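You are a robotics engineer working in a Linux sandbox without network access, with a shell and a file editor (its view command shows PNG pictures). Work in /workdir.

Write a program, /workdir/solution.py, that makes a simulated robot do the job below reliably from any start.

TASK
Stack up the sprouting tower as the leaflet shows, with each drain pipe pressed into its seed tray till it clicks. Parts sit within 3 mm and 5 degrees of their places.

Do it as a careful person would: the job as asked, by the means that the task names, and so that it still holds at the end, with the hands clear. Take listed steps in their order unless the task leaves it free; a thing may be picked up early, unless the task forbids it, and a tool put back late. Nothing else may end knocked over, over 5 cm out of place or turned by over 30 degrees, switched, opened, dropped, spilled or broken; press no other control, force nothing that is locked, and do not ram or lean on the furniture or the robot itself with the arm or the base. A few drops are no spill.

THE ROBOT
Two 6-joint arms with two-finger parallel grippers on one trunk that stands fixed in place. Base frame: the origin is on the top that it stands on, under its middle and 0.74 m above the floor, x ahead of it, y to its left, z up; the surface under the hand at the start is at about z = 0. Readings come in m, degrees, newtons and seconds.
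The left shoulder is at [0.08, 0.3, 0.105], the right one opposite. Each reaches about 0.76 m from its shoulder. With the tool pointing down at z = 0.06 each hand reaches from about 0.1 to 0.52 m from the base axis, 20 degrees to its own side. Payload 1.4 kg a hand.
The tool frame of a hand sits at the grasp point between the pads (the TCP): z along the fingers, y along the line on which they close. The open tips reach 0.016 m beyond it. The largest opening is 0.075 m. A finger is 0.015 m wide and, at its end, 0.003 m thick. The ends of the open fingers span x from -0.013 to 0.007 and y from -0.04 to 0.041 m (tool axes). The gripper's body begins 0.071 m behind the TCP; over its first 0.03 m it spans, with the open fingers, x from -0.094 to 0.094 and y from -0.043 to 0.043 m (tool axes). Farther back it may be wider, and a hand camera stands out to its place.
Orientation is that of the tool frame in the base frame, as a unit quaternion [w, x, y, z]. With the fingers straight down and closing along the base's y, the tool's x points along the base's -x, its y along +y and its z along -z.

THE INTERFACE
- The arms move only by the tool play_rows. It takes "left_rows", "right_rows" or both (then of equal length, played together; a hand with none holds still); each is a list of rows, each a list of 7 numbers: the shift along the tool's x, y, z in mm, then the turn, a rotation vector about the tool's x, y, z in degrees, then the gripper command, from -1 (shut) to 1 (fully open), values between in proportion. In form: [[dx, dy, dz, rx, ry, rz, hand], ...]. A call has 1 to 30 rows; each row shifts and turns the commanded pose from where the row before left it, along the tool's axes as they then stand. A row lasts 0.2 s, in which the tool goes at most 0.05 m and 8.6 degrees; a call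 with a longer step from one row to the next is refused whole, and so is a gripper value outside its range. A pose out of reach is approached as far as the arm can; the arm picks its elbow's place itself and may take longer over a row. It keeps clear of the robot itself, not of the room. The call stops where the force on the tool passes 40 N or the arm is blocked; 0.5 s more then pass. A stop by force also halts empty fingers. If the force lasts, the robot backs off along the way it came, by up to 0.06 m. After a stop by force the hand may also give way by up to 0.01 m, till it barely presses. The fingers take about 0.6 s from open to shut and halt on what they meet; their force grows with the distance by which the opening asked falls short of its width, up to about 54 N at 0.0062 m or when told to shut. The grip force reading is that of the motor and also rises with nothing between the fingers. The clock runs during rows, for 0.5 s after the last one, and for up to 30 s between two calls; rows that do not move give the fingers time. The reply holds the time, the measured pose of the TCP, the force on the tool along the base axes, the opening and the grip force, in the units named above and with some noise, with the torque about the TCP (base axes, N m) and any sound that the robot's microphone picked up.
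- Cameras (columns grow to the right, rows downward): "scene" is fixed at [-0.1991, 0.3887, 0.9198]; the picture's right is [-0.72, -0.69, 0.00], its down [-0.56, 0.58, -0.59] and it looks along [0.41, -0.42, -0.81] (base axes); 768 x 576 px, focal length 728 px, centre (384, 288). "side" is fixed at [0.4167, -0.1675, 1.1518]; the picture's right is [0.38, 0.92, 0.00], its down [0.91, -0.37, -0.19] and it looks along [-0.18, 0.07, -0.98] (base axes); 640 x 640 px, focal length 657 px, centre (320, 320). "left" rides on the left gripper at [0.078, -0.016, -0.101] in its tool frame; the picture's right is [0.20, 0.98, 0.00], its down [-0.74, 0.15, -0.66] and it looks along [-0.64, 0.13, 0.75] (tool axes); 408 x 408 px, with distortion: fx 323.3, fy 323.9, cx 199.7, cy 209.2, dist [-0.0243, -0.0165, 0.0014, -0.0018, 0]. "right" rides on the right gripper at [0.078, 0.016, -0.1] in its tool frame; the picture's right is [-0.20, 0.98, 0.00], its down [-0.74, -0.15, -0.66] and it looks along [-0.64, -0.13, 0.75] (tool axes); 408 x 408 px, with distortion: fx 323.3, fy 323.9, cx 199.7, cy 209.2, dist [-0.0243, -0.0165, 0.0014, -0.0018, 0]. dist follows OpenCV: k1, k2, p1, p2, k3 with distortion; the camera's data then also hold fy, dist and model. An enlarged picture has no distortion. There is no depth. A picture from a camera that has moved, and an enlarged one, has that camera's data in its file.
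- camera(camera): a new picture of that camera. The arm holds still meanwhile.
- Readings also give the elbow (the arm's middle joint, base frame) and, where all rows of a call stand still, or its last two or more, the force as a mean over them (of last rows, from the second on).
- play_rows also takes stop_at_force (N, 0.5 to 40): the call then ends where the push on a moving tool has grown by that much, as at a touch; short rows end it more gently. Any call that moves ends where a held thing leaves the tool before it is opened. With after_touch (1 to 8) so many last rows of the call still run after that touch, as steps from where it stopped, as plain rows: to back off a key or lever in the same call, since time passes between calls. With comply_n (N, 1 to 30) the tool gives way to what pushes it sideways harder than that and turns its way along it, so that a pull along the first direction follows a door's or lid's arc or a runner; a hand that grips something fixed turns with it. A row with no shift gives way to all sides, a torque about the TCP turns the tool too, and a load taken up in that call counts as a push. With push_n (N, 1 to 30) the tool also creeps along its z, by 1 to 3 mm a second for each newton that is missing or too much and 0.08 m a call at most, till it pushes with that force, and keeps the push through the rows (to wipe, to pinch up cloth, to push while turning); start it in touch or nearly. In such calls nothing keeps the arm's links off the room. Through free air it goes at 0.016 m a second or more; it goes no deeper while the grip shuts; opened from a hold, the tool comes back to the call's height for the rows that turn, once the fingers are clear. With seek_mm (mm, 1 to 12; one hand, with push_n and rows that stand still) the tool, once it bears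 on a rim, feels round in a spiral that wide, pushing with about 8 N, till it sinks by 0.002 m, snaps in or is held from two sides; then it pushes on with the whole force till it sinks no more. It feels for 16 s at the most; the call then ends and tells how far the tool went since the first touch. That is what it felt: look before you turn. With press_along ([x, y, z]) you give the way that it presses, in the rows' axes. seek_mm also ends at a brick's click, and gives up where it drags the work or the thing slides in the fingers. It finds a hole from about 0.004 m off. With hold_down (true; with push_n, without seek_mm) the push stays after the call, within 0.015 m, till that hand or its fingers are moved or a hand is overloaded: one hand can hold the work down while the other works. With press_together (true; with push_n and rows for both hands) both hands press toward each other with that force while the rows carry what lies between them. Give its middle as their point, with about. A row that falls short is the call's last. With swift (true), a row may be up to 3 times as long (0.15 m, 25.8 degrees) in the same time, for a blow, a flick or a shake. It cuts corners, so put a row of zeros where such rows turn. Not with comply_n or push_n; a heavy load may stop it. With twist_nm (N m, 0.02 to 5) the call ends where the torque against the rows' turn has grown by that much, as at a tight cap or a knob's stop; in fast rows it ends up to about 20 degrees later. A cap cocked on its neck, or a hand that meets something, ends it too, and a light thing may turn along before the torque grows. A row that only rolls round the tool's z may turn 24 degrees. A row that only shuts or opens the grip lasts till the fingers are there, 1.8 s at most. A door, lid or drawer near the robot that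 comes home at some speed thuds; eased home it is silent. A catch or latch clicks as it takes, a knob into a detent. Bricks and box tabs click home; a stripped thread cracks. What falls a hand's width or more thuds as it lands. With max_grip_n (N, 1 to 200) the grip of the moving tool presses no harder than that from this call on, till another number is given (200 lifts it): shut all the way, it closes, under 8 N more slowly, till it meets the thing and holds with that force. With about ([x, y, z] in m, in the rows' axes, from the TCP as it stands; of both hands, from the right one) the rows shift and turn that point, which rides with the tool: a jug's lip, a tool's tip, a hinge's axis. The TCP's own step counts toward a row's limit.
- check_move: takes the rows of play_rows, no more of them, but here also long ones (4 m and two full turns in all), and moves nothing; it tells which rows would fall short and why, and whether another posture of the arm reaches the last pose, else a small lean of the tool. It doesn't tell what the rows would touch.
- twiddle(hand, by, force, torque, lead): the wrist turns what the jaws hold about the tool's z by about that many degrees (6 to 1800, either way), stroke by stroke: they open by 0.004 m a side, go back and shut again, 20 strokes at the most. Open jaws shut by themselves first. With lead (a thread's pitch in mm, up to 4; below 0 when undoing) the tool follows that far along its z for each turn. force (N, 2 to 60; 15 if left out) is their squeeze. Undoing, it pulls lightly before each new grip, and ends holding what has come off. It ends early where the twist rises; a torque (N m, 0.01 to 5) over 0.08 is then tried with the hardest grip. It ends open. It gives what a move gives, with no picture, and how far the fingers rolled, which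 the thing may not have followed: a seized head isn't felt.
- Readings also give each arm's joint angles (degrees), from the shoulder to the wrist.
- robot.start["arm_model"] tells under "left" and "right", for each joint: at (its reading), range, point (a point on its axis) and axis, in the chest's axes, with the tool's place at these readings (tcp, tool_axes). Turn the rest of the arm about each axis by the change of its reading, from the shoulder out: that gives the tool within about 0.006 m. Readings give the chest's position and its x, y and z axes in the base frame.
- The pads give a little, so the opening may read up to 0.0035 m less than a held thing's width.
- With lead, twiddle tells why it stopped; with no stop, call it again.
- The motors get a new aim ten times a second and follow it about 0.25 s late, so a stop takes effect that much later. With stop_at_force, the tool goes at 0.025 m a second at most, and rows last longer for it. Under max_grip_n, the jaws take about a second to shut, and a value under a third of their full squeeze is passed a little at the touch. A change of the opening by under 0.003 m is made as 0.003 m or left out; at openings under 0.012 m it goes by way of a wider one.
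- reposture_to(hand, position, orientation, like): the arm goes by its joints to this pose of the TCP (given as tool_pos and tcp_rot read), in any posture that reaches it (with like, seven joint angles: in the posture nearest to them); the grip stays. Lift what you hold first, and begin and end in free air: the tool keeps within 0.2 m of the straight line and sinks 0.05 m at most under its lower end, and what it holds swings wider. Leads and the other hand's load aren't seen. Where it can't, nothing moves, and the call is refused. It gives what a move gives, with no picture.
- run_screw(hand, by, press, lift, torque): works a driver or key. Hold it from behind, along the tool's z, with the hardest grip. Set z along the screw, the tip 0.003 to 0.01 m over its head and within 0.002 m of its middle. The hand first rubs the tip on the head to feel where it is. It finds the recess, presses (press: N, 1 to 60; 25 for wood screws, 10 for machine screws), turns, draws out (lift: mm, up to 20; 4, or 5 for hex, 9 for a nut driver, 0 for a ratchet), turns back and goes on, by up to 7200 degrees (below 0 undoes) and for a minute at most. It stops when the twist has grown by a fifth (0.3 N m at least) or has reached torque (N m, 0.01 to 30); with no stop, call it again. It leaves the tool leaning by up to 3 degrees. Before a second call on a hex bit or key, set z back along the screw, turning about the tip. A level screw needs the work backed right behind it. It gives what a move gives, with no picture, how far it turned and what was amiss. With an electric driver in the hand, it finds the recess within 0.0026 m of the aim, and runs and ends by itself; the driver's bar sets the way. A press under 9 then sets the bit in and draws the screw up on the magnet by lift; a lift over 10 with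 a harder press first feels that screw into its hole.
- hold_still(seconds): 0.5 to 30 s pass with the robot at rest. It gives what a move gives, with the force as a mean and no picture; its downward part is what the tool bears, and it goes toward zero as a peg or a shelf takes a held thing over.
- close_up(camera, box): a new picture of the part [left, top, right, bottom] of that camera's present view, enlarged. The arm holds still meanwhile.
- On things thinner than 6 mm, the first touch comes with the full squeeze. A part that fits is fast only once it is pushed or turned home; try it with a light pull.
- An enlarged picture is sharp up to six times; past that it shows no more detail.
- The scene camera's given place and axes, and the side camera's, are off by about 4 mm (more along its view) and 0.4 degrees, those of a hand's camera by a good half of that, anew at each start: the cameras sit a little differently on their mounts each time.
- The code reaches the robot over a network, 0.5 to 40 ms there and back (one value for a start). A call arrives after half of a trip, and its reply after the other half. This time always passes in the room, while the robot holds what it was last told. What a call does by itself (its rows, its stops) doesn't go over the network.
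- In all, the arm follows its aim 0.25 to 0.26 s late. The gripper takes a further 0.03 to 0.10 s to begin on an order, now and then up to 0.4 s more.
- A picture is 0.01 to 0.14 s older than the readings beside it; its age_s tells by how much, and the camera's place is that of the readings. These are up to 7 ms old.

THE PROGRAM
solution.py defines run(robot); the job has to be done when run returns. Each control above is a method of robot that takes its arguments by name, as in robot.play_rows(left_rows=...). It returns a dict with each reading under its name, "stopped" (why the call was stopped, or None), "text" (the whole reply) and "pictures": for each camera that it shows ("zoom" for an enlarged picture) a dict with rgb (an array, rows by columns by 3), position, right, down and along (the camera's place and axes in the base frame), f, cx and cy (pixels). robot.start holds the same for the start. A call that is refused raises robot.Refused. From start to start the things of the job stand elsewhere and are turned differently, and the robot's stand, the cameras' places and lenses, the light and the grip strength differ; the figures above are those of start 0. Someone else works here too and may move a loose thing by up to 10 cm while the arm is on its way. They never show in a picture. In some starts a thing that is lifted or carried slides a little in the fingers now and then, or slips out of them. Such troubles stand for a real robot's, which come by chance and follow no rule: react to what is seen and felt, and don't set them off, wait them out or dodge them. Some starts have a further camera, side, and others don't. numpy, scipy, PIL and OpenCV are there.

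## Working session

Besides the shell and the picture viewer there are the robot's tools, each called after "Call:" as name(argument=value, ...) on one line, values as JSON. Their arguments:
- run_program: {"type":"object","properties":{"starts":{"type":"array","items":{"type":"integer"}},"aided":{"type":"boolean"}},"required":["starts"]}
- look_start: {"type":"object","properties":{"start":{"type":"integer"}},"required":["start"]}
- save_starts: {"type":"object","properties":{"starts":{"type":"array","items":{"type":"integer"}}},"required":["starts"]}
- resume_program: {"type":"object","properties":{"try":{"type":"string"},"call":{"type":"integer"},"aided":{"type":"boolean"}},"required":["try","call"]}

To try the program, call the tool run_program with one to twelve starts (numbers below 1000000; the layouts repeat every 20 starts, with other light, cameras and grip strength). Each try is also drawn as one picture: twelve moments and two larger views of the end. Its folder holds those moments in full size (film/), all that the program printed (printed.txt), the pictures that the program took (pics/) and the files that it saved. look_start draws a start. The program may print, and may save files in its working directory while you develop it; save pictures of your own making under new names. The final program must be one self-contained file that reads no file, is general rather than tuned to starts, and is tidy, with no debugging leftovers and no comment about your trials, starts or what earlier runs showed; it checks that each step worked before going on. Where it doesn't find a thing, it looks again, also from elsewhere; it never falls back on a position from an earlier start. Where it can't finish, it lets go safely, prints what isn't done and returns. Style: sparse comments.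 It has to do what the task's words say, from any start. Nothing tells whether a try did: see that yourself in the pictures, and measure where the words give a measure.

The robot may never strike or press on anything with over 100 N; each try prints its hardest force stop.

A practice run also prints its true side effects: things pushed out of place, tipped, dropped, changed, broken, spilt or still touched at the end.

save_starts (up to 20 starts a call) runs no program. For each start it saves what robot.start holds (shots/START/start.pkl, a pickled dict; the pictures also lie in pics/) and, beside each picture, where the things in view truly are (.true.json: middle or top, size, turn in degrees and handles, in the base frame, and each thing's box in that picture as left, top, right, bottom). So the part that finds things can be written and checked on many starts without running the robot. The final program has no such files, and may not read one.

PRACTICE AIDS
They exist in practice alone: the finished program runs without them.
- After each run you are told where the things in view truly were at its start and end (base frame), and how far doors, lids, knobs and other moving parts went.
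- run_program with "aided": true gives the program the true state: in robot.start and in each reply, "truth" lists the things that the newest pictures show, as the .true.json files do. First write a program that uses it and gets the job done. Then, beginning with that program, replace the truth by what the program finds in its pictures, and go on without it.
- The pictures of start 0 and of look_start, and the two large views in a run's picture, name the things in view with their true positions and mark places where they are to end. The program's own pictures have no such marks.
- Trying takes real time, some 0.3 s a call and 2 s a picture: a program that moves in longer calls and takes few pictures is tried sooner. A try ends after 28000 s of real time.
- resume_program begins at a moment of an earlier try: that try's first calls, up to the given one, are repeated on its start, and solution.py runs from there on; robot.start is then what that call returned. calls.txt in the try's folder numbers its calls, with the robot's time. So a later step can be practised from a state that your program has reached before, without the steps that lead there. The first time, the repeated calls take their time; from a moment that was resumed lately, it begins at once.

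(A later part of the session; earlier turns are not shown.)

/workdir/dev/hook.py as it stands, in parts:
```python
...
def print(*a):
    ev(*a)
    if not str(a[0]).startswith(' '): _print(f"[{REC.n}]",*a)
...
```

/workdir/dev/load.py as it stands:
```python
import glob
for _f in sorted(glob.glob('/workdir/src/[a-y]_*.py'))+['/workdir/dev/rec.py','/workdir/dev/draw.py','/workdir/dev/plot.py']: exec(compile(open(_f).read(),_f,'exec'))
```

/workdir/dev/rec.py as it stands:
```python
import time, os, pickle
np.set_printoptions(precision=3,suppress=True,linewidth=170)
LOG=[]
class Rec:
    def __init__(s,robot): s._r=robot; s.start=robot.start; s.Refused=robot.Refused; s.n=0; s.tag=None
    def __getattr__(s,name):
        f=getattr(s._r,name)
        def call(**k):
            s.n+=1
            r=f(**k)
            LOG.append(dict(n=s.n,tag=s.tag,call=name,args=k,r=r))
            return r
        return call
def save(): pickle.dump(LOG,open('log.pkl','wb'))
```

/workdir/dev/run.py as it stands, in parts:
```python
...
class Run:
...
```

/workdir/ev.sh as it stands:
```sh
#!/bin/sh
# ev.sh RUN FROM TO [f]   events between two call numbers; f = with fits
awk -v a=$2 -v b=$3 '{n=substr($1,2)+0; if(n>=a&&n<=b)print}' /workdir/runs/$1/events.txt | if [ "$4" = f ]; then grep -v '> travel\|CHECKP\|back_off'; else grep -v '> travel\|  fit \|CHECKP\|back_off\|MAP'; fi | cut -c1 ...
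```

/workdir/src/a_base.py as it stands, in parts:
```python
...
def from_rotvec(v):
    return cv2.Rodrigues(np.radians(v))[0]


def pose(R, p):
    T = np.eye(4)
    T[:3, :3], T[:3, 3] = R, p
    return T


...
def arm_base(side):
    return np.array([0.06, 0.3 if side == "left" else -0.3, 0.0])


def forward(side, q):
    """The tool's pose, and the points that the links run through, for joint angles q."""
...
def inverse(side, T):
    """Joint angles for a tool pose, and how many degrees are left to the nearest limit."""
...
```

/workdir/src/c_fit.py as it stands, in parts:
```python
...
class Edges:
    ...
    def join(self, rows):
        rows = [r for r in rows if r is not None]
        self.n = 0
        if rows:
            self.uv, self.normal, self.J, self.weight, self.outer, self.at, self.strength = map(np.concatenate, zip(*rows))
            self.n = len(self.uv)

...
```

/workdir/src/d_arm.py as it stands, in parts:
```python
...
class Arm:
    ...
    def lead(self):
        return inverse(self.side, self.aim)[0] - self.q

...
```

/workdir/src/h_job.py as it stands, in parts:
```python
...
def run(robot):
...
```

```bash
cd /workdir && W=190 ./ev.sh 019_start56 60 306 | grep -v survey | tail -90
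```

```text
[100 124s]     TRUE tray(-1,-4,74/2)
[103 126s]     TRUE tray(-2,-2,70/1)
[104 126s]     TRUE tray(-2,-2,70/2)
[105 127s]     TRUE tray(-1,-3,70/2)
[107 129s]     TRUE tray(-1,-4,70/2)
[108 129s]     TRUE tray(0,-4,70/2)
[109 130s]     TRUE tray(-1,-2,68/2)
[110 131s]     TRUE tray(-1,-2,67/2)
[113 133s]     TRUE tray(0,-2,67/2)
[118 137s]     TRUE tray(-1,-2,67/2)
[119 137s]     TRUE tray(0,-2,67/2)
[120 137s]    look 1.1 1.7 1.4
[127 142s]    look 0.8 1.5 1.4
[128 143s]     TRUE tray(0,-1,65/3)
[130 145s]    inspect tray 0.67 3.5 2.7 3.6
[130 145s] Setback: the tray does not sit right
[132 145s] > fetch bell@[ 0.284 -0.017  0.02 ]/1,149 right
[137 164s] > sight right bell@[ 0.28  -0.012  0.02 ]/1,149
[139 164s] < sight bell@[ 0.282 -0.007  0.024]/2,-133 cpu 0.7
[140 166s] > close_in right bell@[ 0.282 -0.007  0.024]/2,-133
[148 174s]     TRUE pipe@[0.283 0.036 0.016]/99
[150 177s] < fetch right cpu 1.5
[150 177s] > set_down right
[150 177s] > resting_place right
[150 177s] < resting_place ([ 0.213 -0.056  0.034] bell@[ 0.217 -0.064  0.012]/0,0) cpu 4.5
[152 187s]     TRUE bell@[ 0.215 -0.06   0.027]/2
[153 189s]     TRUE bell@[ 0.215 -0.06   0.014]/2
[154 190s]     TRUE bell@[ 0.215 -0.06   0.014]/0
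[155 193s] < set_down None cpu 4.6
[157 193s] > fetch bell@[0.239 0.042 0.021]/1,142 left
[163 215s] > sight left bell@[0.225 0.034 0.021]/1,142
[165 215s] < sight bell@[0.226 0.032 0.025]/4,81 cpu 0.7
[166 217s] > close_in left bell@[0.226 0.032 0.025]/4,81
[175 226s]     TRUE bell@[0.236 0.046 0.022]/0
[177 229s] < fetch left cpu 1.6
[177 229s] > set_down left
[177 229s] > resting_place left
[177 229s] < resting_place ([0.156 0.007 0.033] bell@[0.171 0.014 0.012]/0,0) cpu 4.0
[179 238s]     TRUE bell@[0.168 0.012 0.026]/4
[180 241s]     TRUE bell@[0.169 0.013 0.014]/4
[181 241s]     TRUE bell@[0.169 0.013 0.014]/0
[182 244s] < set_down None cpu 4.0
[184 244s] > fetch pipe@[0.288 0.032 0.015]/99,-126 right
[190 268s] > sight right pipe@[0.284 0.044 0.015]/99,-126
[192 268s] < sight pipe@[0.282 0.044 0.022]/101,-122 cpu 0.6
[194 270s] > close_in right pipe@[0.282 0.044 0.022]/101,-122
[203 279s]     TRUE pipe@[0.283 0.035 0.016]/100
[205 282s] < fetch right cpu 2.0
[205 282s] > set_down right
[205 282s] > resting_place right
[205 282s] < resting_place ([ 0.197 -0.12   0.026] pipe@[ 0.208 -0.131  0.008]/98,-165) cpu 6.6
[207 295s]     TRUE pipe@[ 0.201 -0.125  0.021]/96
[208 297s]     TRUE pipe@[ 0.202 -0.124  0.007]/96
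[209 298s]     TRUE pipe@[ 0.202 -0.124  0.007]/98
[210 301s] < set_down None cpu 6.7
[212 301s] > fetch pipe@[0.326 0.038 0.02 ]/0,-86 left
[218 324s] > sight left pipe@[0.312 0.033 0.02 ]/0,-86
[220 324s] < sight pipe@[0.314 0.031 0.024]/4,85 cpu 0.5
[221 325s] > close_in left pipe@[0.314 0.031 0.024]/4,85
[245 344s]     TRUE pipe@[0.32  0.043 0.023]/1
[247 347s] < fetch left cpu 1.3
[247 347s] > set_down left
[247 347s] > resting_place left
[247 347s] < resting_place ([0.236 0.012 0.04 ] pipe@[0.249 0.016 0.02 ]/0,0) cpu 6.7
[249 359s]     TRUE pipe@[0.246 0.018 0.034]/3
[250 361s]     TRUE bell@[0.26  0.087 0.021]/0 pipe@[0.32  0.087 0.021]/0 pipe@[0.246 0.019 0.02 ]/3 board@[0.365 0.115 0.008]/0
[251 362s]     TRUE bell@[0.26  0.087 0.022]/0 pipe@[0.32  0.087 0.022]/0 pipe@[0.246 0.019 0.02 ]/0 board@[0.365 0.115 0.009]/0
[252 365s] < set_down None cpu 6.8
[254 365s] > fetch bell@[ 0.217 -0.064  0.012]/0,0 right
[260 388s] > sight right bell@[ 0.212 -0.051  0.012]/0,0
[262 388s] < sight bell@[ 0.216 -0.053  0.015]/2,-130 cpu 0.8
[263 390s] > close_in right bell@[ 0.216 -0.053  0.015]/2,-130
[276 402s]     TRUE bell@[ 0.217 -0.061  0.014]/0
[278 404s] < fetch right cpu 2.4
[278 404s] > set_down right
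[278 404s] > resting_place right
[278 404s] < resting_place ([ 0.216 -0.05   0.033] bell@[ 0.219 -0.06   0.012]/0,0) cpu 6.5
[280 416s]     TRUE bell@[ 0.218 -0.055  0.025]/1
[281 418s]     TRUE bell@[ 0.219 -0.055  0.014]/1
[282 419s]     TRUE bell@[ 0.219 -0.055  0.014]/0
[283 422s] < set_down None cpu 6.5
[285 422s] > fetch pipe@[ 0.208 -0.131  0.008]/98,-165 right
[288 427s] > sight right pipe@[ 0.206 -0.117  0.008]/98,-165
[290 427s] < sight pipe@[ 0.201 -0.119  0.01 ]/100,-164 cpu 0.8
[291 429s] > close_in right pipe@[ 0.201 -0.119  0.01 ]/100,-164
[303 440s]     TRUE pipe@[ 0.201 -0.126  0.009]/99
[305 443s] < fetch right cpu 1.6
[305 443s] > set_down right
[305 443s] > resting_place right
[305 443s] Setback: no place to put the pipe down
```

```bash
cd /workdir && W=170 ./ev.sh 019_start56 70 130 f | grep -v survey | tail -70
```

```text
[70 92s]     TRUE tray@[0.441 0.218 0.033]/1
[72 95s]      fit check_load tray 0.78 n155 d0.34 moved [-0.5  0.7  1. ] 1.2
[72 95s] < fetch left cpu 1.2
[72 95s] > place left [ 0.264 -0.126  0.082]
[73 99s]     TRUE tray(8,-2,111/4)
[73 99s] > post right left
[75 105s]     TRUE tray(8,-3,111/4)
[78 110s]      fit check_load tray 0.77 n155 d0.34 moved [0.1 0.2 0.3] 0.3
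[79 110s]      fit refind tray 0.57 n365 moved [ 8.1 12.9 -7.7] 5.3
[79 110s]      fit refind basin 0.75 n374 moved [1.  5.6 1.6] 2.9
[80 110s]      fit watch tray 0.46 n300 d0.74 moved [-1.8 -2.4  0.4] 0.2
[80 110s]      fit watch tray 0.58 n300 d0.51 moved [-0.1 -0.9  0.1] 0.0
[80 110s]    stack 75 [0. 0. 0.]
[81 113s]     TRUE tray(-2,-4,75/1)
[82 113s]      fit check_load tray 0.77 n155 d0.34 moved [-0.  0.  0.] 0.1
[83 113s]      fit watch tray 0.37 n303 d0.64 moved [-0.2 -2.2 -2.5] 0.3
[83 113s]      fit watch tray 0.60 n305 d0.41 moved [-0.  -0.8  0.1] 0.1
[83 113s]      fit look basin 0.63 n242 d0.40 moved [ 0.  -0.1  0. ] 0.1
[83 113s]    look 1.3 10.9 0.6
[84 114s]     TRUE tray(-4,-3,73/1)
[85 114s]      fit check_load tray 0.77 n155 d0.34 moved [0. 0. 0.] 0.0
[86 114s]      fit watch tray 0.37 n297 d0.63 moved [-2.7  0.3 -0.4] 0.1
[86 114s]      fit watch tray 0.59 n299 d0.41 moved [ 0.  -1.7  0.3] 0.2
[86 114s]      fit look basin 0.61 n226 d0.42 moved [ 0.  -0.2  0.1] 0.1
[86 114s]    look 3.0 8.6 0.3
[87 115s]     TRUE tray(-4,-3,72/1)
[88 116s]     TRUE tray(-4,-4,74/1)
[89 117s]     TRUE tray(-3,-5,78/2)
[90 117s]     TRUE tray(-2,-6,79/2)
[91 118s]     TRUE tray(-1,-5,80/2)
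[93 120s]     TRUE tray(-2,-2,75/1)
[95 121s]     TRUE tray(-2,-3,76/2)
[96 121s]      fit check_load tray 0.78 n155 d0.33 moved [-0. -0. -0.] 0.0
[97 121s]      fit watch tray 0.37 n302 d0.63 moved [-0.2  0.1 -0.1] 0.2
[97 121s]      fit watch tray 0.61 n302 d0.41 moved [-0.1 -0.6  0.1] 0.1
[97 121s]      fit look basin 0.65 n251 d0.38 moved [ 0.  -0.1  0. ] 0.1
[97 121s]    look 0.9 11.9 1.3
[98 122s]     TRUE tray(-1,-4,76/2)
[99 123s]     TRUE tray(-1,-5,75/2)
[100 124s]     TRUE tray(-1,-4,74/2)
[103 126s]     TRUE tray(-2,-2,70/1)
[104 126s]     TRUE tray(-2,-2,70/2)
[105 127s]     TRUE tray(-1,-3,70/2)
[107 129s]     TRUE tray(-1,-4,70/2)
[108 129s]     TRUE tray(0,-4,70/2)
[109 130s]     TRUE tray(-1,-2,68/2)
[110 131s]     TRUE tray(-1,-2,67/2)
[113 133s]     TRUE tray(0,-2,67/2)
[118 137s]     TRUE tray(-1,-2,67/2)
[119 137s]     TRUE tray(0,-2,67/2)
[120 137s]      fit check_load tray 0.76 n156 d0.34 moved [0.1 0.  0.1] 0.1
[120 137s]    look 1.1 1.7 1.4
[127 142s]      fit check_load tray 0.77 n156 d0.34 moved [0.1 0.  0. ] 0.1
[127 142s]    look 0.8 1.5 1.4
[128 143s]     TRUE tray(0,-1,65/3)
[130 145s]      fit inspect basin 0.72 n163 d0.21 moved [-0.3 -0.   0.2] 0.1
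[130 145s]      fit inspect tray 0.44 n289 d0.49 moved [ 0.  -1.6 -0.2] 0.5
[130 145s]      fit inspect tray 0.67 n306 d0.41 moved [-0.2 -0.2  2.9] 3.2
[130 145s]      fit inspect tray 0.67 n307 d0.38 moved [-0. -0.  0.] 0.0
[130 145s]    inspect tray 0.67 3.5 2.7 3.6
[130 145s] Setback: the tray does not sit right
```

```bash
cd /workdir && W=150 ./ev.sh 019_start50 60 500 | grep -v "survey" | awk '/TRUE/{t=$0;next}{if(t)print t;t="";print}' | head -120
```

```text
[65 79s]     TRUE tray@[0.491 0.231 0.03 ]/7
[67 82s] < fetch left cpu 1.1
[67 82s] > place left [ 0.359 -0.07   0.081]
[68 87s] > post right left
[75 99s]    stack 71 [0. 0. 0.]
[78 102s]     TRUE tray(0,2,69/0)
[78 102s]    look 3.2 7.0 0.7
[79 104s]     TRUE tray(0,1,62/0)
[81 104s]    look 1.5 0.2 0.5
[84 106s]     TRUE tray(-1,1,75/1)
[86 106s]    look 1.3 12.8 1.2
[91 108s]     TRUE tray(-1,-1,76/2)
[91 108s]    look 1.3 14.2 1.7
[92 109s]     TRUE tray(-1,0,75/2)
[94 109s]    look 0.6 13.4 1.5
[121 130s]     TRUE tray(-3,0,72/1)
[123 130s]    look 2.6 9.9 0.6
[127 132s]     TRUE tray(-1,-1,76/1)
[128 132s]    look 1.2 13.3 0.9
[136 138s]     TRUE tray(1,-1,82/2)
[139 139s]    look 1.5 20.6 1.6
[148 146s]     TRUE tray(0,-2,83/2)
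[150 146s]    look 1.1 21.0 1.6
[156 150s]     TRUE tray(1,-1,83/2)
[161 153s]    look 1.4 20.9 1.6
[172 159s]    look 1.0 20.7 1.5
[181 167s]     TRUE tray(0,-1,79/2)
[183 167s]    look 0.7 17.1 1.3
[188 171s]     TRUE tray(0,0,75/1)
[191 171s]    look 0.6 13.2 1.0
[195 174s]     TRUE tray(0,-1,75/1)
[199 177s] Setback: the tray did not go down to its seat
[200 180s]     TRUE tray(-2,2,143/3)
[202 180s] > place left [ 0.339 -0.084  0.089]
[205 193s]     TRUE tray(2,-9,124/0)
[205 193s] > post right left
[208 204s]     TRUE tray(2,-10,124/1)
[212 204s]    stack 89 [0. 0. 0.]
[213 207s]     TRUE tray(-3,-4,82/1)
[215 207s]    look 4.5 20.1 1.5
[216 209s]     TRUE tray(-2,-1,77/1)
[218 209s]    look 2.6 15.0 1.1
[224 214s]     TRUE tray(0,1,75/1)
[229 216s]    look 0.8 12.9 1.1
[242 226s]     TRUE tray(-1,2,71/1)
[244 226s]    look 2.1 8.5 1.1
[253 233s]     TRUE tray(-1,1,80/1)
[255 233s]    look 0.8 18.0 1.1
[259 236s]     TRUE tray(0,-1,82/1)
[266 240s]    look 0.7 19.5 1.3
[275 246s]     TRUE tray(0,-2,82/2)
[277 246s]    look 2.1 19.8 1.5
[285 252s]     TRUE tray(0,-1,82/1)
[288 253s]    look 1.3 19.5 1.4
[296 259s]     TRUE tray(-2,0,81/1)
[299 260s]    look 0.7 18.9 0.9
[308 267s]     TRUE tray(-1,-2,77/1)
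[310 267s]    look 1.9 14.9 1.2
[314 270s]     TRUE tray(-2,-1,76/1)
[316 270s]    look 1.0 13.5 0.9
[320 273s]     TRUE tray(-1,0,76/1)
[322 273s]    look 0.3 13.6 0.9
[342 288s]     TRUE tray(0,-1,69/1)
[342 288s] Setback: the tray did not go down to its seat
[344 291s]     TRUE tray(-2,2,136/3)
[345 291s] > place left [ 0.341 -0.085  0.09 ]
[348 303s]     TRUE tray(4,-9,120/1)
[348 303s] > post right left
[354 310s]    stack 78 [0. 0. 0.]
[355 314s]     TRUE tray(-1,-3,82/2)
[357 314s]    look 3.4 19.4 1.8
[358 315s]     TRUE tray(-2,0,75/1)
[360 315s]    look 1.3 12.4 0.9
[365 318s]    look 1.0 12.8 1.0
[370 320s]    look 0.7 13.2 1.0
[396 340s]     TRUE tray(1,0,79/2)
[398 340s]    look 1.8 17.1 1.5
[407 347s]     TRUE tray(-1,0,80/1)
[409 347s]    look 0.7 17.4 1.4
[419 354s]     TRUE tray(-1,-1,80/2)
[420 354s]    look 0.6 17.8 1.4
[431 361s]    look 0.9 17.4 1.5
[440 367s]     TRUE tray(0,-1,80/2)
[442 367s]    look 1.2 17.4 1.5
[453 374s]     TRUE tray(-1,1,79/1)
[453 374s]    look 0.5 17.0 1.2
[462 382s]     TRUE tray(-2,3,74/1)
[464 382s]    look 3.1 11.2 0.7
[467 384s]     TRUE tray(-1,0,75/1)
[469 384s]    look 0.1 12.0 1.1
[481 393s]     TRUE tray(0,-1,72/1)
[481 393s] Setback: the tray did not go down to its seat
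[484 396s]     TRUE tray(-4,3,140/3)
[484 396s] > set_down left
[484 396s] > resting_place left
[484 396s] < resting_place ([ 0.207 -0.025  0.051] tray@[ 0.155 -0.029  0.024]/0,0) cpu 1.1
[489 413s]     TRUE tray@[ 0.167 -0.035  0.024]/0
[495 416s] > choose tray
[495 416s] < choose (tray@[0.235 0.249 0.032]/5,137 right hold11) cpu 0.2
[495 416s] > fetch tray@[0.235 0.249 0.032]/5,137 right
```

```bash
cd /workdir && cat dev/pl2.py; cat > dev/leads.py <<'EOF'
exec(open('/workdir/dev/run.py').read())
name,side,a,b=sys.argv[1],sys.argv[2],int(sys.argv[3]),int(sys.argv[4])
R=Run(name);aim=None;last=None
def read(r):
    w,x,y,z=r[side+'_tcp_rot'];T=pose(Rotation.from_quat([x,y,z,w]).as_matrix(),r[side+'_tool_pos'])
    a,s=r[side+'_joint angles'],1 if side=='right' else -1
    return T,np.array([s*a[0],a[1],a[3],a[4],s*(90-a[5]),-s*a[6]],float)
for e in R.log:
    k=e['args']
    if e['call']=='reposture_to' and k['hand']==side:
        w,x,y,z=k['orientation'];aim=pose(Rotation.from_quat([x,y,z,w]).as_matrix(),k['position'])
    if side+'_rows' in k:
        for r in k[side+'_rows']: aim=aim@pose(from_rotvec(np.array(r[3:6])),np.array(r[:3])*1e-3)
        T,q=read(e['r'])
        if a<=e['n']<=b: print(e['n'],len(k[side+'_rows']),'lead',' '.join(f'{v:5.2f}' for v in inverse(side,aim)[0]-q),'dq',' '.join(f'{v:5.2f}' for v in q-last),np.round(T[:3,3]*1e3,1),*([np.round(q,1)] if e['n']==a else []))
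        last=q
EOF
python3 dev/leads.py 019_start50 left 76 199 | cut -c1-170 | head -90
```

```text
import sys,re
for run in sys.argv[1:]:
    run,*rng=run.split(':');a,b=(map(int,rng) if rng else (0,99999));out=[];cur=None;last={}
    for l in open(f'/workdir/runs/{run}/events.txt'):
        if l[0]!='[': continue
        n=int(l[1:].split()[0]);t=l.split('] ',1)[1].strip()
        if not a<=n<=b: continue
        if t.startswith('> place'): cur=[f'{n} {t.split()[2][0]}'];out.append(cur);pend={};continue
        if cur is None: continue
        if t.startswith('TRUE'):
            for m in re.finditer(r'(\w+)\((-?\d+),(-?\d+),(\d+)/(\d+)',t):
                z=int(m[4]);v=f'{m[1][0]}({m[2]},{m[3]},{z}/{m[5]})'.replace('-0','0')
                pend[m[1],z if m[1]=='tray' and z in (62,102) else 0]=v
        elif t.startswith(('look','stack','inspect','press')) or 'trying' in t:
            if t.startswith('press') and 'True' not in t: continue
            cur+=list(pend.values());pend={};cur.append(re.sub(' +',' ',t.replace('look ','').replace(' True','').replace('press','P'))+';')
            if t.startswith('inspect') or 'trying' in t: cur.append(f'<{n}');cur=None
    print(run)
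    for c in out: print(' '.join(c))
76 8 lead -0.37 -2.04  0.69 -1.17  0.44  0.86 dq -2.10 -8.50 24.50 -19.60  0.70  2.30 [343.3 -78.6  95.5] [-54.2  35.5  64.9  58.8   8.7  22.6]
79 5 lead -0.21 -2.03  0.48 -0.40 -0.80  0.73 dq -0.10  0.00  1.60 -1.80 -0.30  0.20 [343.1 -80.3  88.9]
82 1 lead -0.21 -2.00 -0.02  0.95 -0.85  0.77 dq  0.00 -1.10  0.50  0.00  0.00  0.10 [342.  -78.9  94.8]
83 1 lead -0.31 -2.30  0.08 -0.98 -0.85  0.73 dq  0.10 -0.30 -0.10  0.10  0.00  0.20 [341.9 -78.9  97. ]
84 1 lead -0.21 -2.17  0.08 -0.94 -0.85  0.73 dq -0.10 -0.50  0.00 -0.20  0.00  0.00 [342.2 -79.5 101.2]
87 1 lead -0.21 -2.17  0.08 -1.13 -0.92  0.63 dq  0.00  0.00  0.00  0.00  0.00  0.10 [342.1 -79.6 101.3]
88 1 lead -0.21 -1.97  0.08 -0.71 -0.76  0.63 dq  0.00 -0.20  0.00 -0.60 -0.20  0.00 [343.1 -82.  103.3]
89 1 lead -0.21  0.75 -0.22  1.03  0.42  0.73 dq  0.00  0.10  0.30  0.00  0.20 -0.10 [342.6 -81.  100.9]
92 1 lead -0.21  0.75 -0.32  0.98  0.44 -0.58 dq  0.00  0.00  0.10  0.20  0.10 -0.10 [342.3 -79.8 100.2]
95 1 lead -0.21  0.91 -0.32  0.48  0.46  0.77 dq  0.00  0.00  0.00  0.50  0.10  0.10 [340.9 -77.9  99.1]
96 1 lead -0.31  1.04 -0.42 -1.17  0.54  0.77 dq  0.10  0.00  0.10  0.00  0.00  0.00 [341.4 -77.6  99. ]
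97 1 lead -0.21  1.06 -0.42 -0.86  0.54  0.77 dq -0.10  0.10  0.00 -0.80  0.00  0.00 [343.5 -80.5  99.8]
98 1 lead -0.21  1.18 -0.42  0.69  0.44  0.77 dq  0.00  0.00  0.00  0.00  0.10  0.00 [343.2 -80.4  99.5]
99 1 lead -0.21  1.47 -0.32  0.59  0.44  0.67 dq  0.00  0.00 -0.10  0.10  0.00  0.10 [342.8 -80.2  99. ]
100 1 lead -0.21  1.60 -0.42  0.59  0.34  0.67 dq  0.00  0.10  0.10  0.00  0.10  0.00 [342.9 -80.2  98.5]
101 1 lead -0.21  1.37 -0.42  0.49  0.44  0.72 dq  0.00  0.40  0.00  0.10 -0.10  0.00 [342.5 -79.5  94.9]
102 1 lead -0.21 -2.11 -0.32 -0.93  0.34  0.72 dq  0.00  0.30 -0.10  0.10  0.10  0.00 [342.9 -79.3  93.5]
103 1 lead -0.21 -2.09 -0.32 -1.13 -0.59  0.62 dq  0.00 -0.10  0.00  0.00 -0.10  0.10 [342.5 -79.8  93.8]
104 1 lead -0.21 -2.16 -0.32 -1.28 -0.49  0.72 dq  0.00  0.00  0.00  0.00 -0.10 -0.10 [342.6 -79.8  93.8]
105 1 lead -0.21 -2.16 -0.22 -0.84 -0.59  0.62 dq  0.00  0.00 -0.10 -0.60  0.10  0.10 [343.9 -82.1  94.9]
106 1 lead -0.21 -2.16 -0.32  0.61 -0.49 -0.59 dq  0.00  0.00  0.10  0.20 -0.10 -0.20 [343.4 -81.2  94.6]
107 1 lead -0.21 -0.62 -0.32  0.31 -0.59 -0.83 dq  0.00  0.10  0.00  0.30  0.10  0.00 [342.4 -79.9  93.5]
108 1 lead -0.11 -0.54 -0.32 -1.02 -0.59 -0.94 dq -0.10  0.00  0.00  0.10  0.00  0.00 [342.3 -79.7  93.4]
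109 1 lead -0.11 -0.45 -0.32 -0.79 -0.59 -0.73 dq  0.00  0.00  0.00 -0.50  0.00 -0.30 [343.7 -81.3  94. ]
110 1 lead -0.11 -0.36 -0.32  0.46 -0.59  0.69 dq  0.00  0.00  0.00  0.00  0.00  0.10 [343.6 -81.5  94. ]
111 1 lead -0.11 -0.08 -0.32  0.52 -0.49  0.69 dq  0.00  0.00  0.00  0.00 -0.10  0.00 [343.4 -81.5  93.7]
112 1 lead -0.11  0.17 -0.42  0.60  0.40  0.82 dq  0.00  0.00  0.10  0.00  0.10  0.00 [343.6 -81.2  93.7]
113 1 lead -0.11  0.43 -0.32  0.30  0.30  0.72 dq  0.00  0.00 -0.10  0.30  0.10  0.10 [342.7 -80.3  93.2]
114 1 lead -0.11  0.66 -0.42 -0.76  0.30  0.72 dq  0.00  0.00  0.10 -0.10  0.00  0.00 [342.8 -80.4  93. ]
115 1 lead -0.11  0.73 -0.32 -0.80  0.30  0.72 dq  0.00  0.00 -0.10 -0.20  0.00  0.00 [343.7 -81.1  92.9]
116 1 lead -0.11  0.73 -0.42 -0.60  0.30  0.77 dq  0.00  0.00  0.10 -0.20  0.00  0.10 [344.  -81.8  93.2]
117 1 lead -0.11  0.73 -0.42  0.38  0.30  0.86 dq  0.00  0.00  0.00  0.00  0.00  0.00 [343.8 -81.8  93.2]
118 1 lead -0.11  0.73 -0.42  0.49  0.30  0.86 dq  0.00  0.00  0.00  0.00  0.00  0.00 [343.8 -81.8  93.1]
119 1 lead -0.11  0.73 -0.42  0.50  0.30  0.86 dq  0.00  0.00  0.00  0.10  0.00  0.00 [343.8 -81.8  93.1]
120 1 lead -0.11  0.73 -0.42  0.51  0.30  0.76 dq  0.00  0.00  0.00  0.10  0.00  0.10 [343.1 -81.5  92.8]
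121 5 lead  0.17 -1.96 -1.44  0.47 -0.79 -0.77 dq  0.40 -0.20 -0.80  1.30 -0.50 -0.30 [343.1 -78.4  98.1]
124 1 lead  0.46 -1.86 -1.87  0.47 -1.15 -0.90 dq  0.00 -0.10  0.00  0.00 -0.10 -0.30 [343.3 -78.2  98.3]
125 1 lead  0.62 -1.86 -2.16  0.47 -1.03 -0.63 dq  0.10  0.00 -0.10  0.00 -0.50 -0.40 [343.5 -78.1  98.6]
126 1 lead  0.52 -1.86 -2.02  0.47  0.50  0.70 dq  0.10  0.00 -0.50  0.00  0.20  0.10 [345.2 -78.9 101.4]
129 1 lead  0.52 -1.66 -1.72  0.37  0.63  1.09 dq  0.00 -0.20 -0.30  0.10  0.10  0.00 [346.3 -80.  105.1]
130 1 lead  0.52 -0.42 -1.72  0.45  0.65  0.85 dq  0.00  0.00  0.00  0.10  0.10  0.40 [346.1 -79.9 104.7]
131 1 lead  0.52 -0.17 -1.62  0.40  0.61 -0.66 dq  0.00  0.00 -0.10  0.20  0.10 -0.10 [346.2 -78.6 104.3]
132 1 lead  0.52  0.07 -1.62  0.40 -0.76 -0.66 dq  0.00  0.00  0.00  0.00 -0.10  0.00 [345.7 -78.7 104.3]
133 1 lead  0.52  0.20 -1.42  0.30  0.35  0.76 dq  0.00  0.10 -0.20  0.10  0.10  0.10 [346.4 -78.9 105.4]
134 1 lead  0.42  0.54 -1.42  0.30 -0.68 -0.66 dq  0.10  0.00  0.00  0.00 -0.20 -0.10 [346.2 -79.1 105.4]
135 1 lead  0.42  0.73 -1.42  0.30 -0.71 -0.82 dq  0.00  0.00  0.00  0.00  0.00  0.00 [346.3 -79.2 105.4]
136 1 lead  0.42  0.73 -1.12  0.20 -0.66 -0.64 dq  0.00  0.00 -0.30  0.10 -0.10 -0.40 [346.7 -79.3 106.6]
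137 1 lead  0.42  0.73 -1.12  0.26 -0.66  0.72 dq  0.00  0.00  0.00  0.10  0.00  0.10 [346.8 -79.3 106.8]
140 1 lead  0.42  0.73 -1.02  0.26 -0.88  0.83 dq  0.00  0.00 -0.10  0.00  0.00  0.00 [346.9 -79.4 106.8]
141 1 lead  0.42  0.73 -1.02  0.26 -1.11  0.88 dq  0.00  0.00  0.00  0.00  0.00  0.00 [346.8 -79.5 106.8]
142 1 lead  0.42  0.73 -1.02  0.36 -1.05 -0.51 dq  0.00  0.00  0.00 -0.10 -0.30 -0.10 [346.4 -79.9 106.9]
143 1 lead  0.32  0.73 -1.02  0.44 -0.85  0.84 dq  0.10  0.00  0.00  0.00 -0.20  0.10 [346.1 -80.2 106.8]
144 1 lead  0.42  0.73 -1.02  0.43  0.28  0.79 dq -0.10  0.00  0.00  0.10  0.20  0.20 [346.4 -80.1 106.9]
145 1 lead  0.32  0.73 -1.02  0.55  0.28  0.93 dq  0.10  0.00  0.00  0.00  0.00  0.00 [346.5 -80.1 107. ]
146 1 lead  0.32  0.73 -1.02  0.14 -0.72  0.73 dq  0.00  0.00  0.00  0.50 -0.10  0.20 [344.8 -78.9 106.4]
147 1 lead  0.32  0.63 -0.92 -0.91  0.23 -0.58 dq  0.00  0.10 -0.10  0.10  0.10 -0.10 [345.  -78.1 106.4]
148 1 lead  0.32  0.73 -0.92 -0.75 -0.72 -0.58 dq  0.00  0.00  0.00 -0.50 -0.10  0.00 [345.9 -80.1 106.9]
151 1 lead  0.32  0.73 -0.92 -0.45  0.24 -0.58 dq  0.00  0.00  0.00 -0.30  0.10  0.00 [347.  -80.7 107. ]
152 1 lead  0.32  0.73 -0.92  0.29 -0.72 -0.55 dq  0.00  0.00  0.00  0.00 -0.10 -0.10 [346.6 -80.8 106.9]
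153 1 lead  0.32  0.73 -0.92  0.41 -0.62 -0.75 dq  0.00  0.00  0.00  0.00 -0.10  0.00 [346.6 -80.8 106.9]
154 1 lead  0.32  0.73 -0.92  0.43 -0.72 -0.65 dq  0.00  0.00  0.00  0.10  0.10 -0.30 [346.7 -80.6 106.8]
155 1 lead  0.32  0.73 -0.92  0.53 -0.72 -0.55 dq  0.00  0.00  0.00  0.00  0.00 -0.10 [346.8 -80.5 106.8]
156 1 lead  0.32  0.73 -0.92  0.56 -0.62  0.67 dq  0.00  0.00  0.00  0.10 -0.10  0.10 [346.6 -80.1 106.8]
157 1 lead  0.32  0.73 -0.92  0.56 -0.62  0.67 dq  0.00  0.00  0.00  0.00  0.00  0.00 [346.7 -80.1 106.8]
158 1 lead  0.32  0.73 -0.92  0.56 -0.62  0.67 dq  0.00  0.00  0.00  0.00  0.00  0.00 [346.7 -80.1 106.8]
159 1 lead  0.32  0.73 -0.92  0.56 -0.62  0.67 dq  0.00  0.00  0.00  0.00  0.00  0.00 [346.8 -80.1 106.8]
162 1 lead  0.32  0.73 -0.92  0.55 -0.62  0.80 dq  0.00  0.00  0.00  0.10  0.00  0.10 [346.5 -79.9 106.7]
163 1 lead  0.32  0.73 -0.92  0.55 -0.62  0.76 dq  0.00  0.00  0.00  0.00  0.00  0.10 [346.5 -79.9 106.6]
164 1 lead  0.32  0.73 -0.92  0.55 -0.62  0.82 dq  0.00  0.00  0.00  0.00  0.00  0.00 [346.5 -79.9 106.6]
165 1 lead  0.32  0.73 -0.92  0.55 -0.62  0.88 dq  0.00  0.00  0.00  0.00  0.00  0.00 [346.5 -79.9 106.6]
166 1 lead  0.32  0.73 -0.92  0.55 -0.62  0.88 dq  0.00  0.00  0.00  0.00  0.00  0.00 [346.6 -79.9 106.6]
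167 1 lead  0.32  0.73 -0.82  0.55 -0.81 -0.49 dq  0.00  0.00 -0.10  0.00  0.00 -0.10 [346.6 -79.8 106.7]
168 1 lead  0.22  0.63 -0.82  0.55 -0.86  0.59 dq  0.10  0.10  0.00  0.00  0.00  0.10 [346.6 -79.9 106.7]
169 1 lead  0.22  0.73 -0.82  0.45 -0.91  0.59 dq  0.00  0.00  0.00  0.10  0.00  0.00 [346.6 -79.8 106.6]
170 1 lead  0.32  0.73 -0.82  0.45 -0.94  0.70 dq -0.10  0.00  0.00  0.00  0.00  0.00 [346.4 -79.9 106.6]
173 1 lead  0.32  0.73 -0.82  0.54 -1.04  0.70 dq  0.00  0.00  0.00  0.00  0.00  0.00 [346.4 -79.9 106.5]
174 1 lead  0.32  0.73 -0.82  0.63 -1.14  0.70 dq  0.00  0.00  0.00  0.00  0.00  0.00 [346.4 -80.  106.6]
175 1 lead  0.22  0.73 -0.82  0.73 -0.93  0.70 dq  0.10  0.00  0.00  0.00 -0.30  0.00 [345.7 -80.2 106.6]
176 1 lead  0.22  0.73 -0.82  0.63 -0.83 -0.63 dq  0.00  0.00  0.00  0.10 -0.10 -0.20 [345.5 -80.  106.2]
177 1 lead  0.22  0.73 -0.82  0.33  0.18  0.68 dq  0.00  0.00  0.00  0.30  0.20  0.10 [345.2 -78.7 106.1]
178 1 lead  0.32  0.73 -0.82 -0.66  0.08  0.84 dq -0.10  0.00  0.00  0.00  0.10  0.00 [345.1 -78.8 105.8]
179 1 lead  0.32  0.73 -0.82 -0.91  0.08  0.94 dq  0.00  0.00  0.00  0.00  0.00  0.00 [345.1 -79.  106. ]
180 1 lead  0.32  0.73 -0.82 -1.15  0.08  0.94 dq  0.00  0.00  0.00  0.00  0.00  0.00 [345.1 -79.1 105.9]
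181 5 lead -0.35 -0.11  0.35 -0.88  0.64  0.95 dq -0.20  0.00  0.60 -0.80  0.00  0.10 [344.  -81.  103.2]
184 1 lead -0.25  0.11  0.25 -0.78  0.42  1.17 dq -0.10  0.10  0.10 -0.10  0.40  0.10 [344.5 -80.6 102.6]
185 1 lead -0.25  0.36  0.05 -0.58  0.42  1.05 dq  0.00  0.00  0.20 -0.20  0.00  0.40 [344.1 -80.9 101.5]
186 1 lead -0.25  0.50 -0.05 -0.48  0.42  0.75 dq  0.00  0.00  0.10 -0.10  0.00  0.30 [344.  -81.2 101.2]
187 1 lead -0.25  0.62 -0.05 -0.48  0.42 -0.68 dq  0.00  0.00  0.00  0.00  0.00 -0.10 [344.1 -81.1 101.2]
188 1 lead -0.25  0.73 -0.35 -0.28  0.32 -0.71 dq  0.00  0.00  0.30 -0.20  0.10 -0.20 [344.1 -80.3  99.6]
189 1 lead -0.25  0.73 -0.45 -0.33 -0.68 -0.64 dq  0.00  0.00  0.10 -0.10 -0.20 -0.20 [343.9 -80.8  99.5]
```

```bash
cd /workdir && cat > dev/t63.py <<'EOF'
exec(open('/workdir/dev/run.py').read())
D=[]
for d in sorted(glob.glob('/workdir/runs/01[89]_start*')):
    log=pickle.load(open(d+'/log.pkl','rb'))
    for side in ('left','right'):
        aim=None;last=None;plead=np.zeros(6)
        def read(r):
            a,s=r[side+'_joint angles'],1 if side=='right' else -1
            return np.array([s*a[0],a[1],a[3],a[4],s*(90-a[5]),-s*a[6]],float)
        prev=None
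        for e in log:
            k=e['args']
            if e['call']=='reposture_to' and k['hand']==side:
                w,x,y,z=k['orientation'];aim=pose(Rotation.from_quat([x,y,z,w]).as_matrix(),k['position'])
            if e['r'].get('stopped'): aim=None
            if side+'_rows' in k and aim is not None:
                for r in k[side+'_rows']: aim=aim@pose(from_rotvec(np.array(r[3:6])),np.array(r[:3])*1e-3)
                q=read(e['r']);lead=inverse(side,aim)[0]-q
                if last is not None: D.append([int(d.split('start')[1]),side=='right',e['n'],len(k[side+'_rows']),*q,*lead,*(q-last),*plead,e['r'][side+'_grip_width']])
                plead=lead
            last=read(e['r'])
D=np.array(D);np.save('/tmp/leads.npy',D);print(D.shape)
EOF
python3 dev/t63.py; cat > dev/t64.py <<'EOF'
exec(open('/workdir/dev/load.py').read())
D=np.load('/tmp/leads.npy');q,lead,dq,pl=D[:,4:10],D[:,10:16],D[:,16:22],D[:,22:28]
P=np.array([np.hypot(*(np.vstack([forward('right',x)[1],forward('right',x)[0][:3,3]])-arm_base('right'))[:,:2].T) for x in q])
lev={1:P[:,3]*0.6+P[:,4]*0.4-0.02,2:(P[:,3]*0.6+P[:,4]*0.4)-(0.02+0.264*np.sin(np.radians(q[:,1]))),3:P[:,6]-P[:,3]}
for j in (1,2,3):
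    edges=np.quantile(lev[j],np.linspace(0,1,8))
    for s in (-1,1):
        m=(D[:,3]<9)&(s*dq[:,j]>0.25)&(s*dq[:,j]<3)&(s*lead[:,j]>-0.2)
        print(j,s,' | '.join(f'{(a+b)/2:.2f}: n{(k:=m&(lev[j]>=a)&(lev[j]<b)).sum()} '+' '.join(f'{v:.2f}' for v in np.percentile(lead[k,j],[15,50,85])) for a,b in zip(edges,edges[1:])))
print()
for st in np.unique(D[:,0]):
    out=[]
    for side in (0,1):
        for j in (1,2):
            for s in (-1,1):
                m=(D[:,0]==st)&(D[:,1]==side)&(D[:,3]<9)&(s*dq[:,j]>0.25)&(s*dq[:,j]<3)&(s*lead[:,j]>-0.2)
                out.append(f'{np.median(lead[m,j]):5.2f}@{np.median(lev[j][m]):.2f}' if m.sum()>2 else '     -    ')
        out.append('|')
    print(int(st),*out)
EOF
python3 dev/t64.py
```

```text
(11901, 29)
1 -1 0.11: n71 -1.12 -0.79 -0.27 | 0.23: n60 -1.50 -1.17 -0.71 | 0.27: n28 -1.35 -1.12 -0.87 | 0.29: n27 -1.42 -1.13 -0.93 | 0.32: n24 -1.62 -1.27 -0.85 | 0.36: n31 -1.83 -1.54 -1.34 | 0.43: n60 -2.55 -2.02 -1.62
1 1 0.11: n221 0.29 0.55 0.99 | 0.23: n347 0.52 0.82 1.14 | 0.27: n367 0.62 0.88 1.18 | 0.29: n351 0.56 0.91 1.25 | 0.32: n296 0.72 1.03 1.31 | 0.36: n242 0.86 1.05 1.41 | 0.43: n120 0.98 1.25 1.70
2 -1 0.22: n30 -1.35 -1.11 -0.48 | 0.25: n31 -1.47 -1.16 -0.59 | 0.26: n30 -1.73 -1.07 -0.36 | 0.26: n25 -1.81 -1.20 -0.52 | 0.26: n18 -1.69 -1.15 -0.67 | 0.26: n29 -1.77 -1.39 -0.46 | 0.27: n49 -1.92 -1.40 -0.88
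2 1 0.22: n141 0.44 0.77 1.13 | 0.25: n88 0.34 0.69 1.14 | 0.26: n71 0.23 0.83 1.25 | 0.26: n86 0.25 0.75 1.11 | 0.26: n83 0.30 0.67 1.03 | 0.26: n106 0.14 0.53 1.10 | 0.27: n91 0.26 0.67 1.06
3 -1 -0.04: n95 -1.09 -0.75 -0.34 | 0.01: n103 -1.06 -0.73 -0.42 | 0.02: n125 -1.19 -0.80 -0.44 | 0.04: n129 -1.06 -0.73 -0.46 | 0.05: n136 -1.24 -0.83 -0.50 | 0.07: n132 -1.21 -0.85 -0.42 | 0.16: n184 -1.88 -1.21 -0.73
3 1 -0.04: n50 0.42 0.79 1.05 | 0.01: n74 0.46 0.65 1.00 | 0.02: n61 0.42 0.81 1.15 | 0.04: n45 0.40 0.95 1.36 | 0.05: n72 0.30 0.64 0.98 | 0.07: n65 0.27 0.66 1.24 | 0.16: n61 0.32 0.71 1.08

42      -          -          -          -     | -1.24@0.26  0.80@0.29 -0.82@0.25  0.78@0.25 |
43      -      0.95@0.31      -      0.96@0.25 | -0.76@0.22  1.00@0.25 -1.51@0.26  0.66@0.26 |
45      -      1.16@0.41 -1.69@0.27  0.41@0.24 | -1.15@0.30  1.12@0.31 -1.69@0.26  0.29@0.26 |
47 -2.26@0.41  0.74@0.41      -      0.77@0.26 | -1.11@0.24  0.80@0.30 -0.72@0.25  0.78@0.26 |
48 -1.78@0.41  1.06@0.32      -      0.97@0.25 | -1.18@0.26  0.92@0.28 -1.04@0.26  0.58@0.26 |
49      -          -          -      0.75@0.25 | -1.22@0.30  1.27@0.31 -1.31@0.25  0.67@0.26 |
50 -2.17@0.41  0.80@0.25 -1.44@0.26  0.23@0.26 | -1.00@0.28  1.09@0.27 -0.96@0.27  0.34@0.26 |
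51      -      1.33@0.35      -      0.83@0.25 | -1.32@0.23  0.67@0.25 -1.20@0.26  0.78@0.26 |
52      -      0.95@0.28      -      0.56@0.25 | -0.97@0.24  0.96@0.24 -1.32@0.26  0.60@0.26 |
53      -      1.10@0.40 -0.92@0.27  0.71@0.26 | -1.10@0.29  1.22@0.31 -1.75@0.26  0.35@0.26 |
54      -      1.08@0.31      -      0.56@0.26 | -1.63@0.33  0.85@0.34 -0.70@0.26  0.83@0.26 |
55 -1.79@0.39  0.94@0.33      -      0.93@0.25 | -1.39@0.29  0.76@0.29 -0.87@0.26  1.14@0.26 |
56 -1.57@0.32  0.79@0.31      -      1.01@0.25 |      -      0.96@0.27      -      0.66@0.25 |
57      -      0.93@0.28      -          -     | -0.68@0.17  0.79@0.20 -1.07@0.26  0.71@0.26 |
58 -1.14@0.31  0.92@0.33      -      0.58@0.26 | -1.68@0.45  0.57@0.30 -0.66@0.26  1.23@0.26 |
59      -      1.17@0.30      -      0.80@0.25 | -1.19@0.23  0.86@0.26 -1.71@0.26  0.56@0.26 |
62      -          -          -          -     |      -      1.20@0.36      -          -     |
65      -      1.22@0.39 -1.70@0.26  0.49@0.25 | -0.91@0.25  0.91@0.30 -1.30@0.26  0.38@0.26 |
69      -      0.94@0.33      -      0.81@0.25 | -1.13@0.26  0.93@0.31 -1.05@0.26  0.54@0.26 |
```

```bash
cd /workdir && cat >> dev/t64.py <<'EOF'
print()
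aimstep=lead+dq-pl
for j in (1,2,3):
    for a,b in zip(np.quantile(lev[j],[0,.3,.6,.85]),np.quantile(lev[j],[.3,.6,.85,1])):
      for s in (-1,1):
        i=np.arange(len(D)-2)
        m=(D[i,3]==1)&(D[i+1,3]==1)&(D[i+1,2]==D[i,2]+1)&(s*aimstep[i,j]>0.1)&(np.abs(aimstep[i+1,j])<0.06)&(s*dq[i,j]>0.15)&(lev[j][i]>=a)&(lev[j][i]<=b)
        k=i[m]
        if len(k): print(j,f'{a:.2f}-{b:.2f}',s,len(k),'first',np.mean(dq[k,j]).round(2),'tail',np.mean(dq[k+1,j]).round(2),np.percentile(s*dq[k+1,j],90).round(2))
EOF
python3 dev/t64.py | tail -24
```

```text
1 0.00-0.26 -1 20 first -0.45 tail -0.07 0.2
1 0.00-0.26 1 78 first 0.39 tail 0.07 0.2
1 0.26-0.31 -1 10 first -0.41 tail -0.09 0.22
1 0.26-0.31 1 128 first 0.39 tail 0.07 0.2
1 0.31-0.38 -1 7 first -0.6 tail -0.03 0.08
1 0.31-0.38 1 60 first 0.34 tail 0.05 0.11
1 0.38-0.47 -1 9 first -0.52 tail -0.1 0.2
1 0.38-0.47 1 21 first 0.42 tail 0.11 0.3
2 0.19-0.26 -1 9 first -0.53 tail -0.11 0.32
2 0.19-0.26 1 24 first 0.51 tail 0.03 0.1
2 0.26-0.26 -1 6 first -0.47 tail -0.03 0.1
2 0.26-0.26 1 27 first 0.44 tail 0.07 0.24
2 0.26-0.26 -1 6 first -0.95 tail -0.08 0.15
2 0.26-0.26 1 35 first 0.5 tail 0.09 0.38
2 0.26-0.28 -1 12 first -0.62 tail -0.06 0.1
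2 0.26-0.28 1 8 first 0.5 tail 0.16 0.36
3 -0.08-0.02 -1 36 first -0.28 tail -0.12 0.2
3 -0.08-0.02 1 31 first 0.29 tail 0.11 0.3
3 0.02-0.05 -1 45 first -0.29 tail -0.1 0.2
3 0.02-0.05 1 31 first 0.3 tail 0.09 0.2
3 0.05-0.08 -1 41 first -0.34 tail -0.13 0.3
3 0.05-0.08 1 37 first 0.3 tail 0.09 0.24
3 0.08-0.24 -1 35 first -0.37 tail -0.12 0.3
3 0.08-0.24 1 13 first 0.35 tail 0.1 0.18
```

```bash
cd /workdir && python3 dev/ov.py 2 700 019_start56:79,80,97,130 && echo ok
```

```text
ok
```

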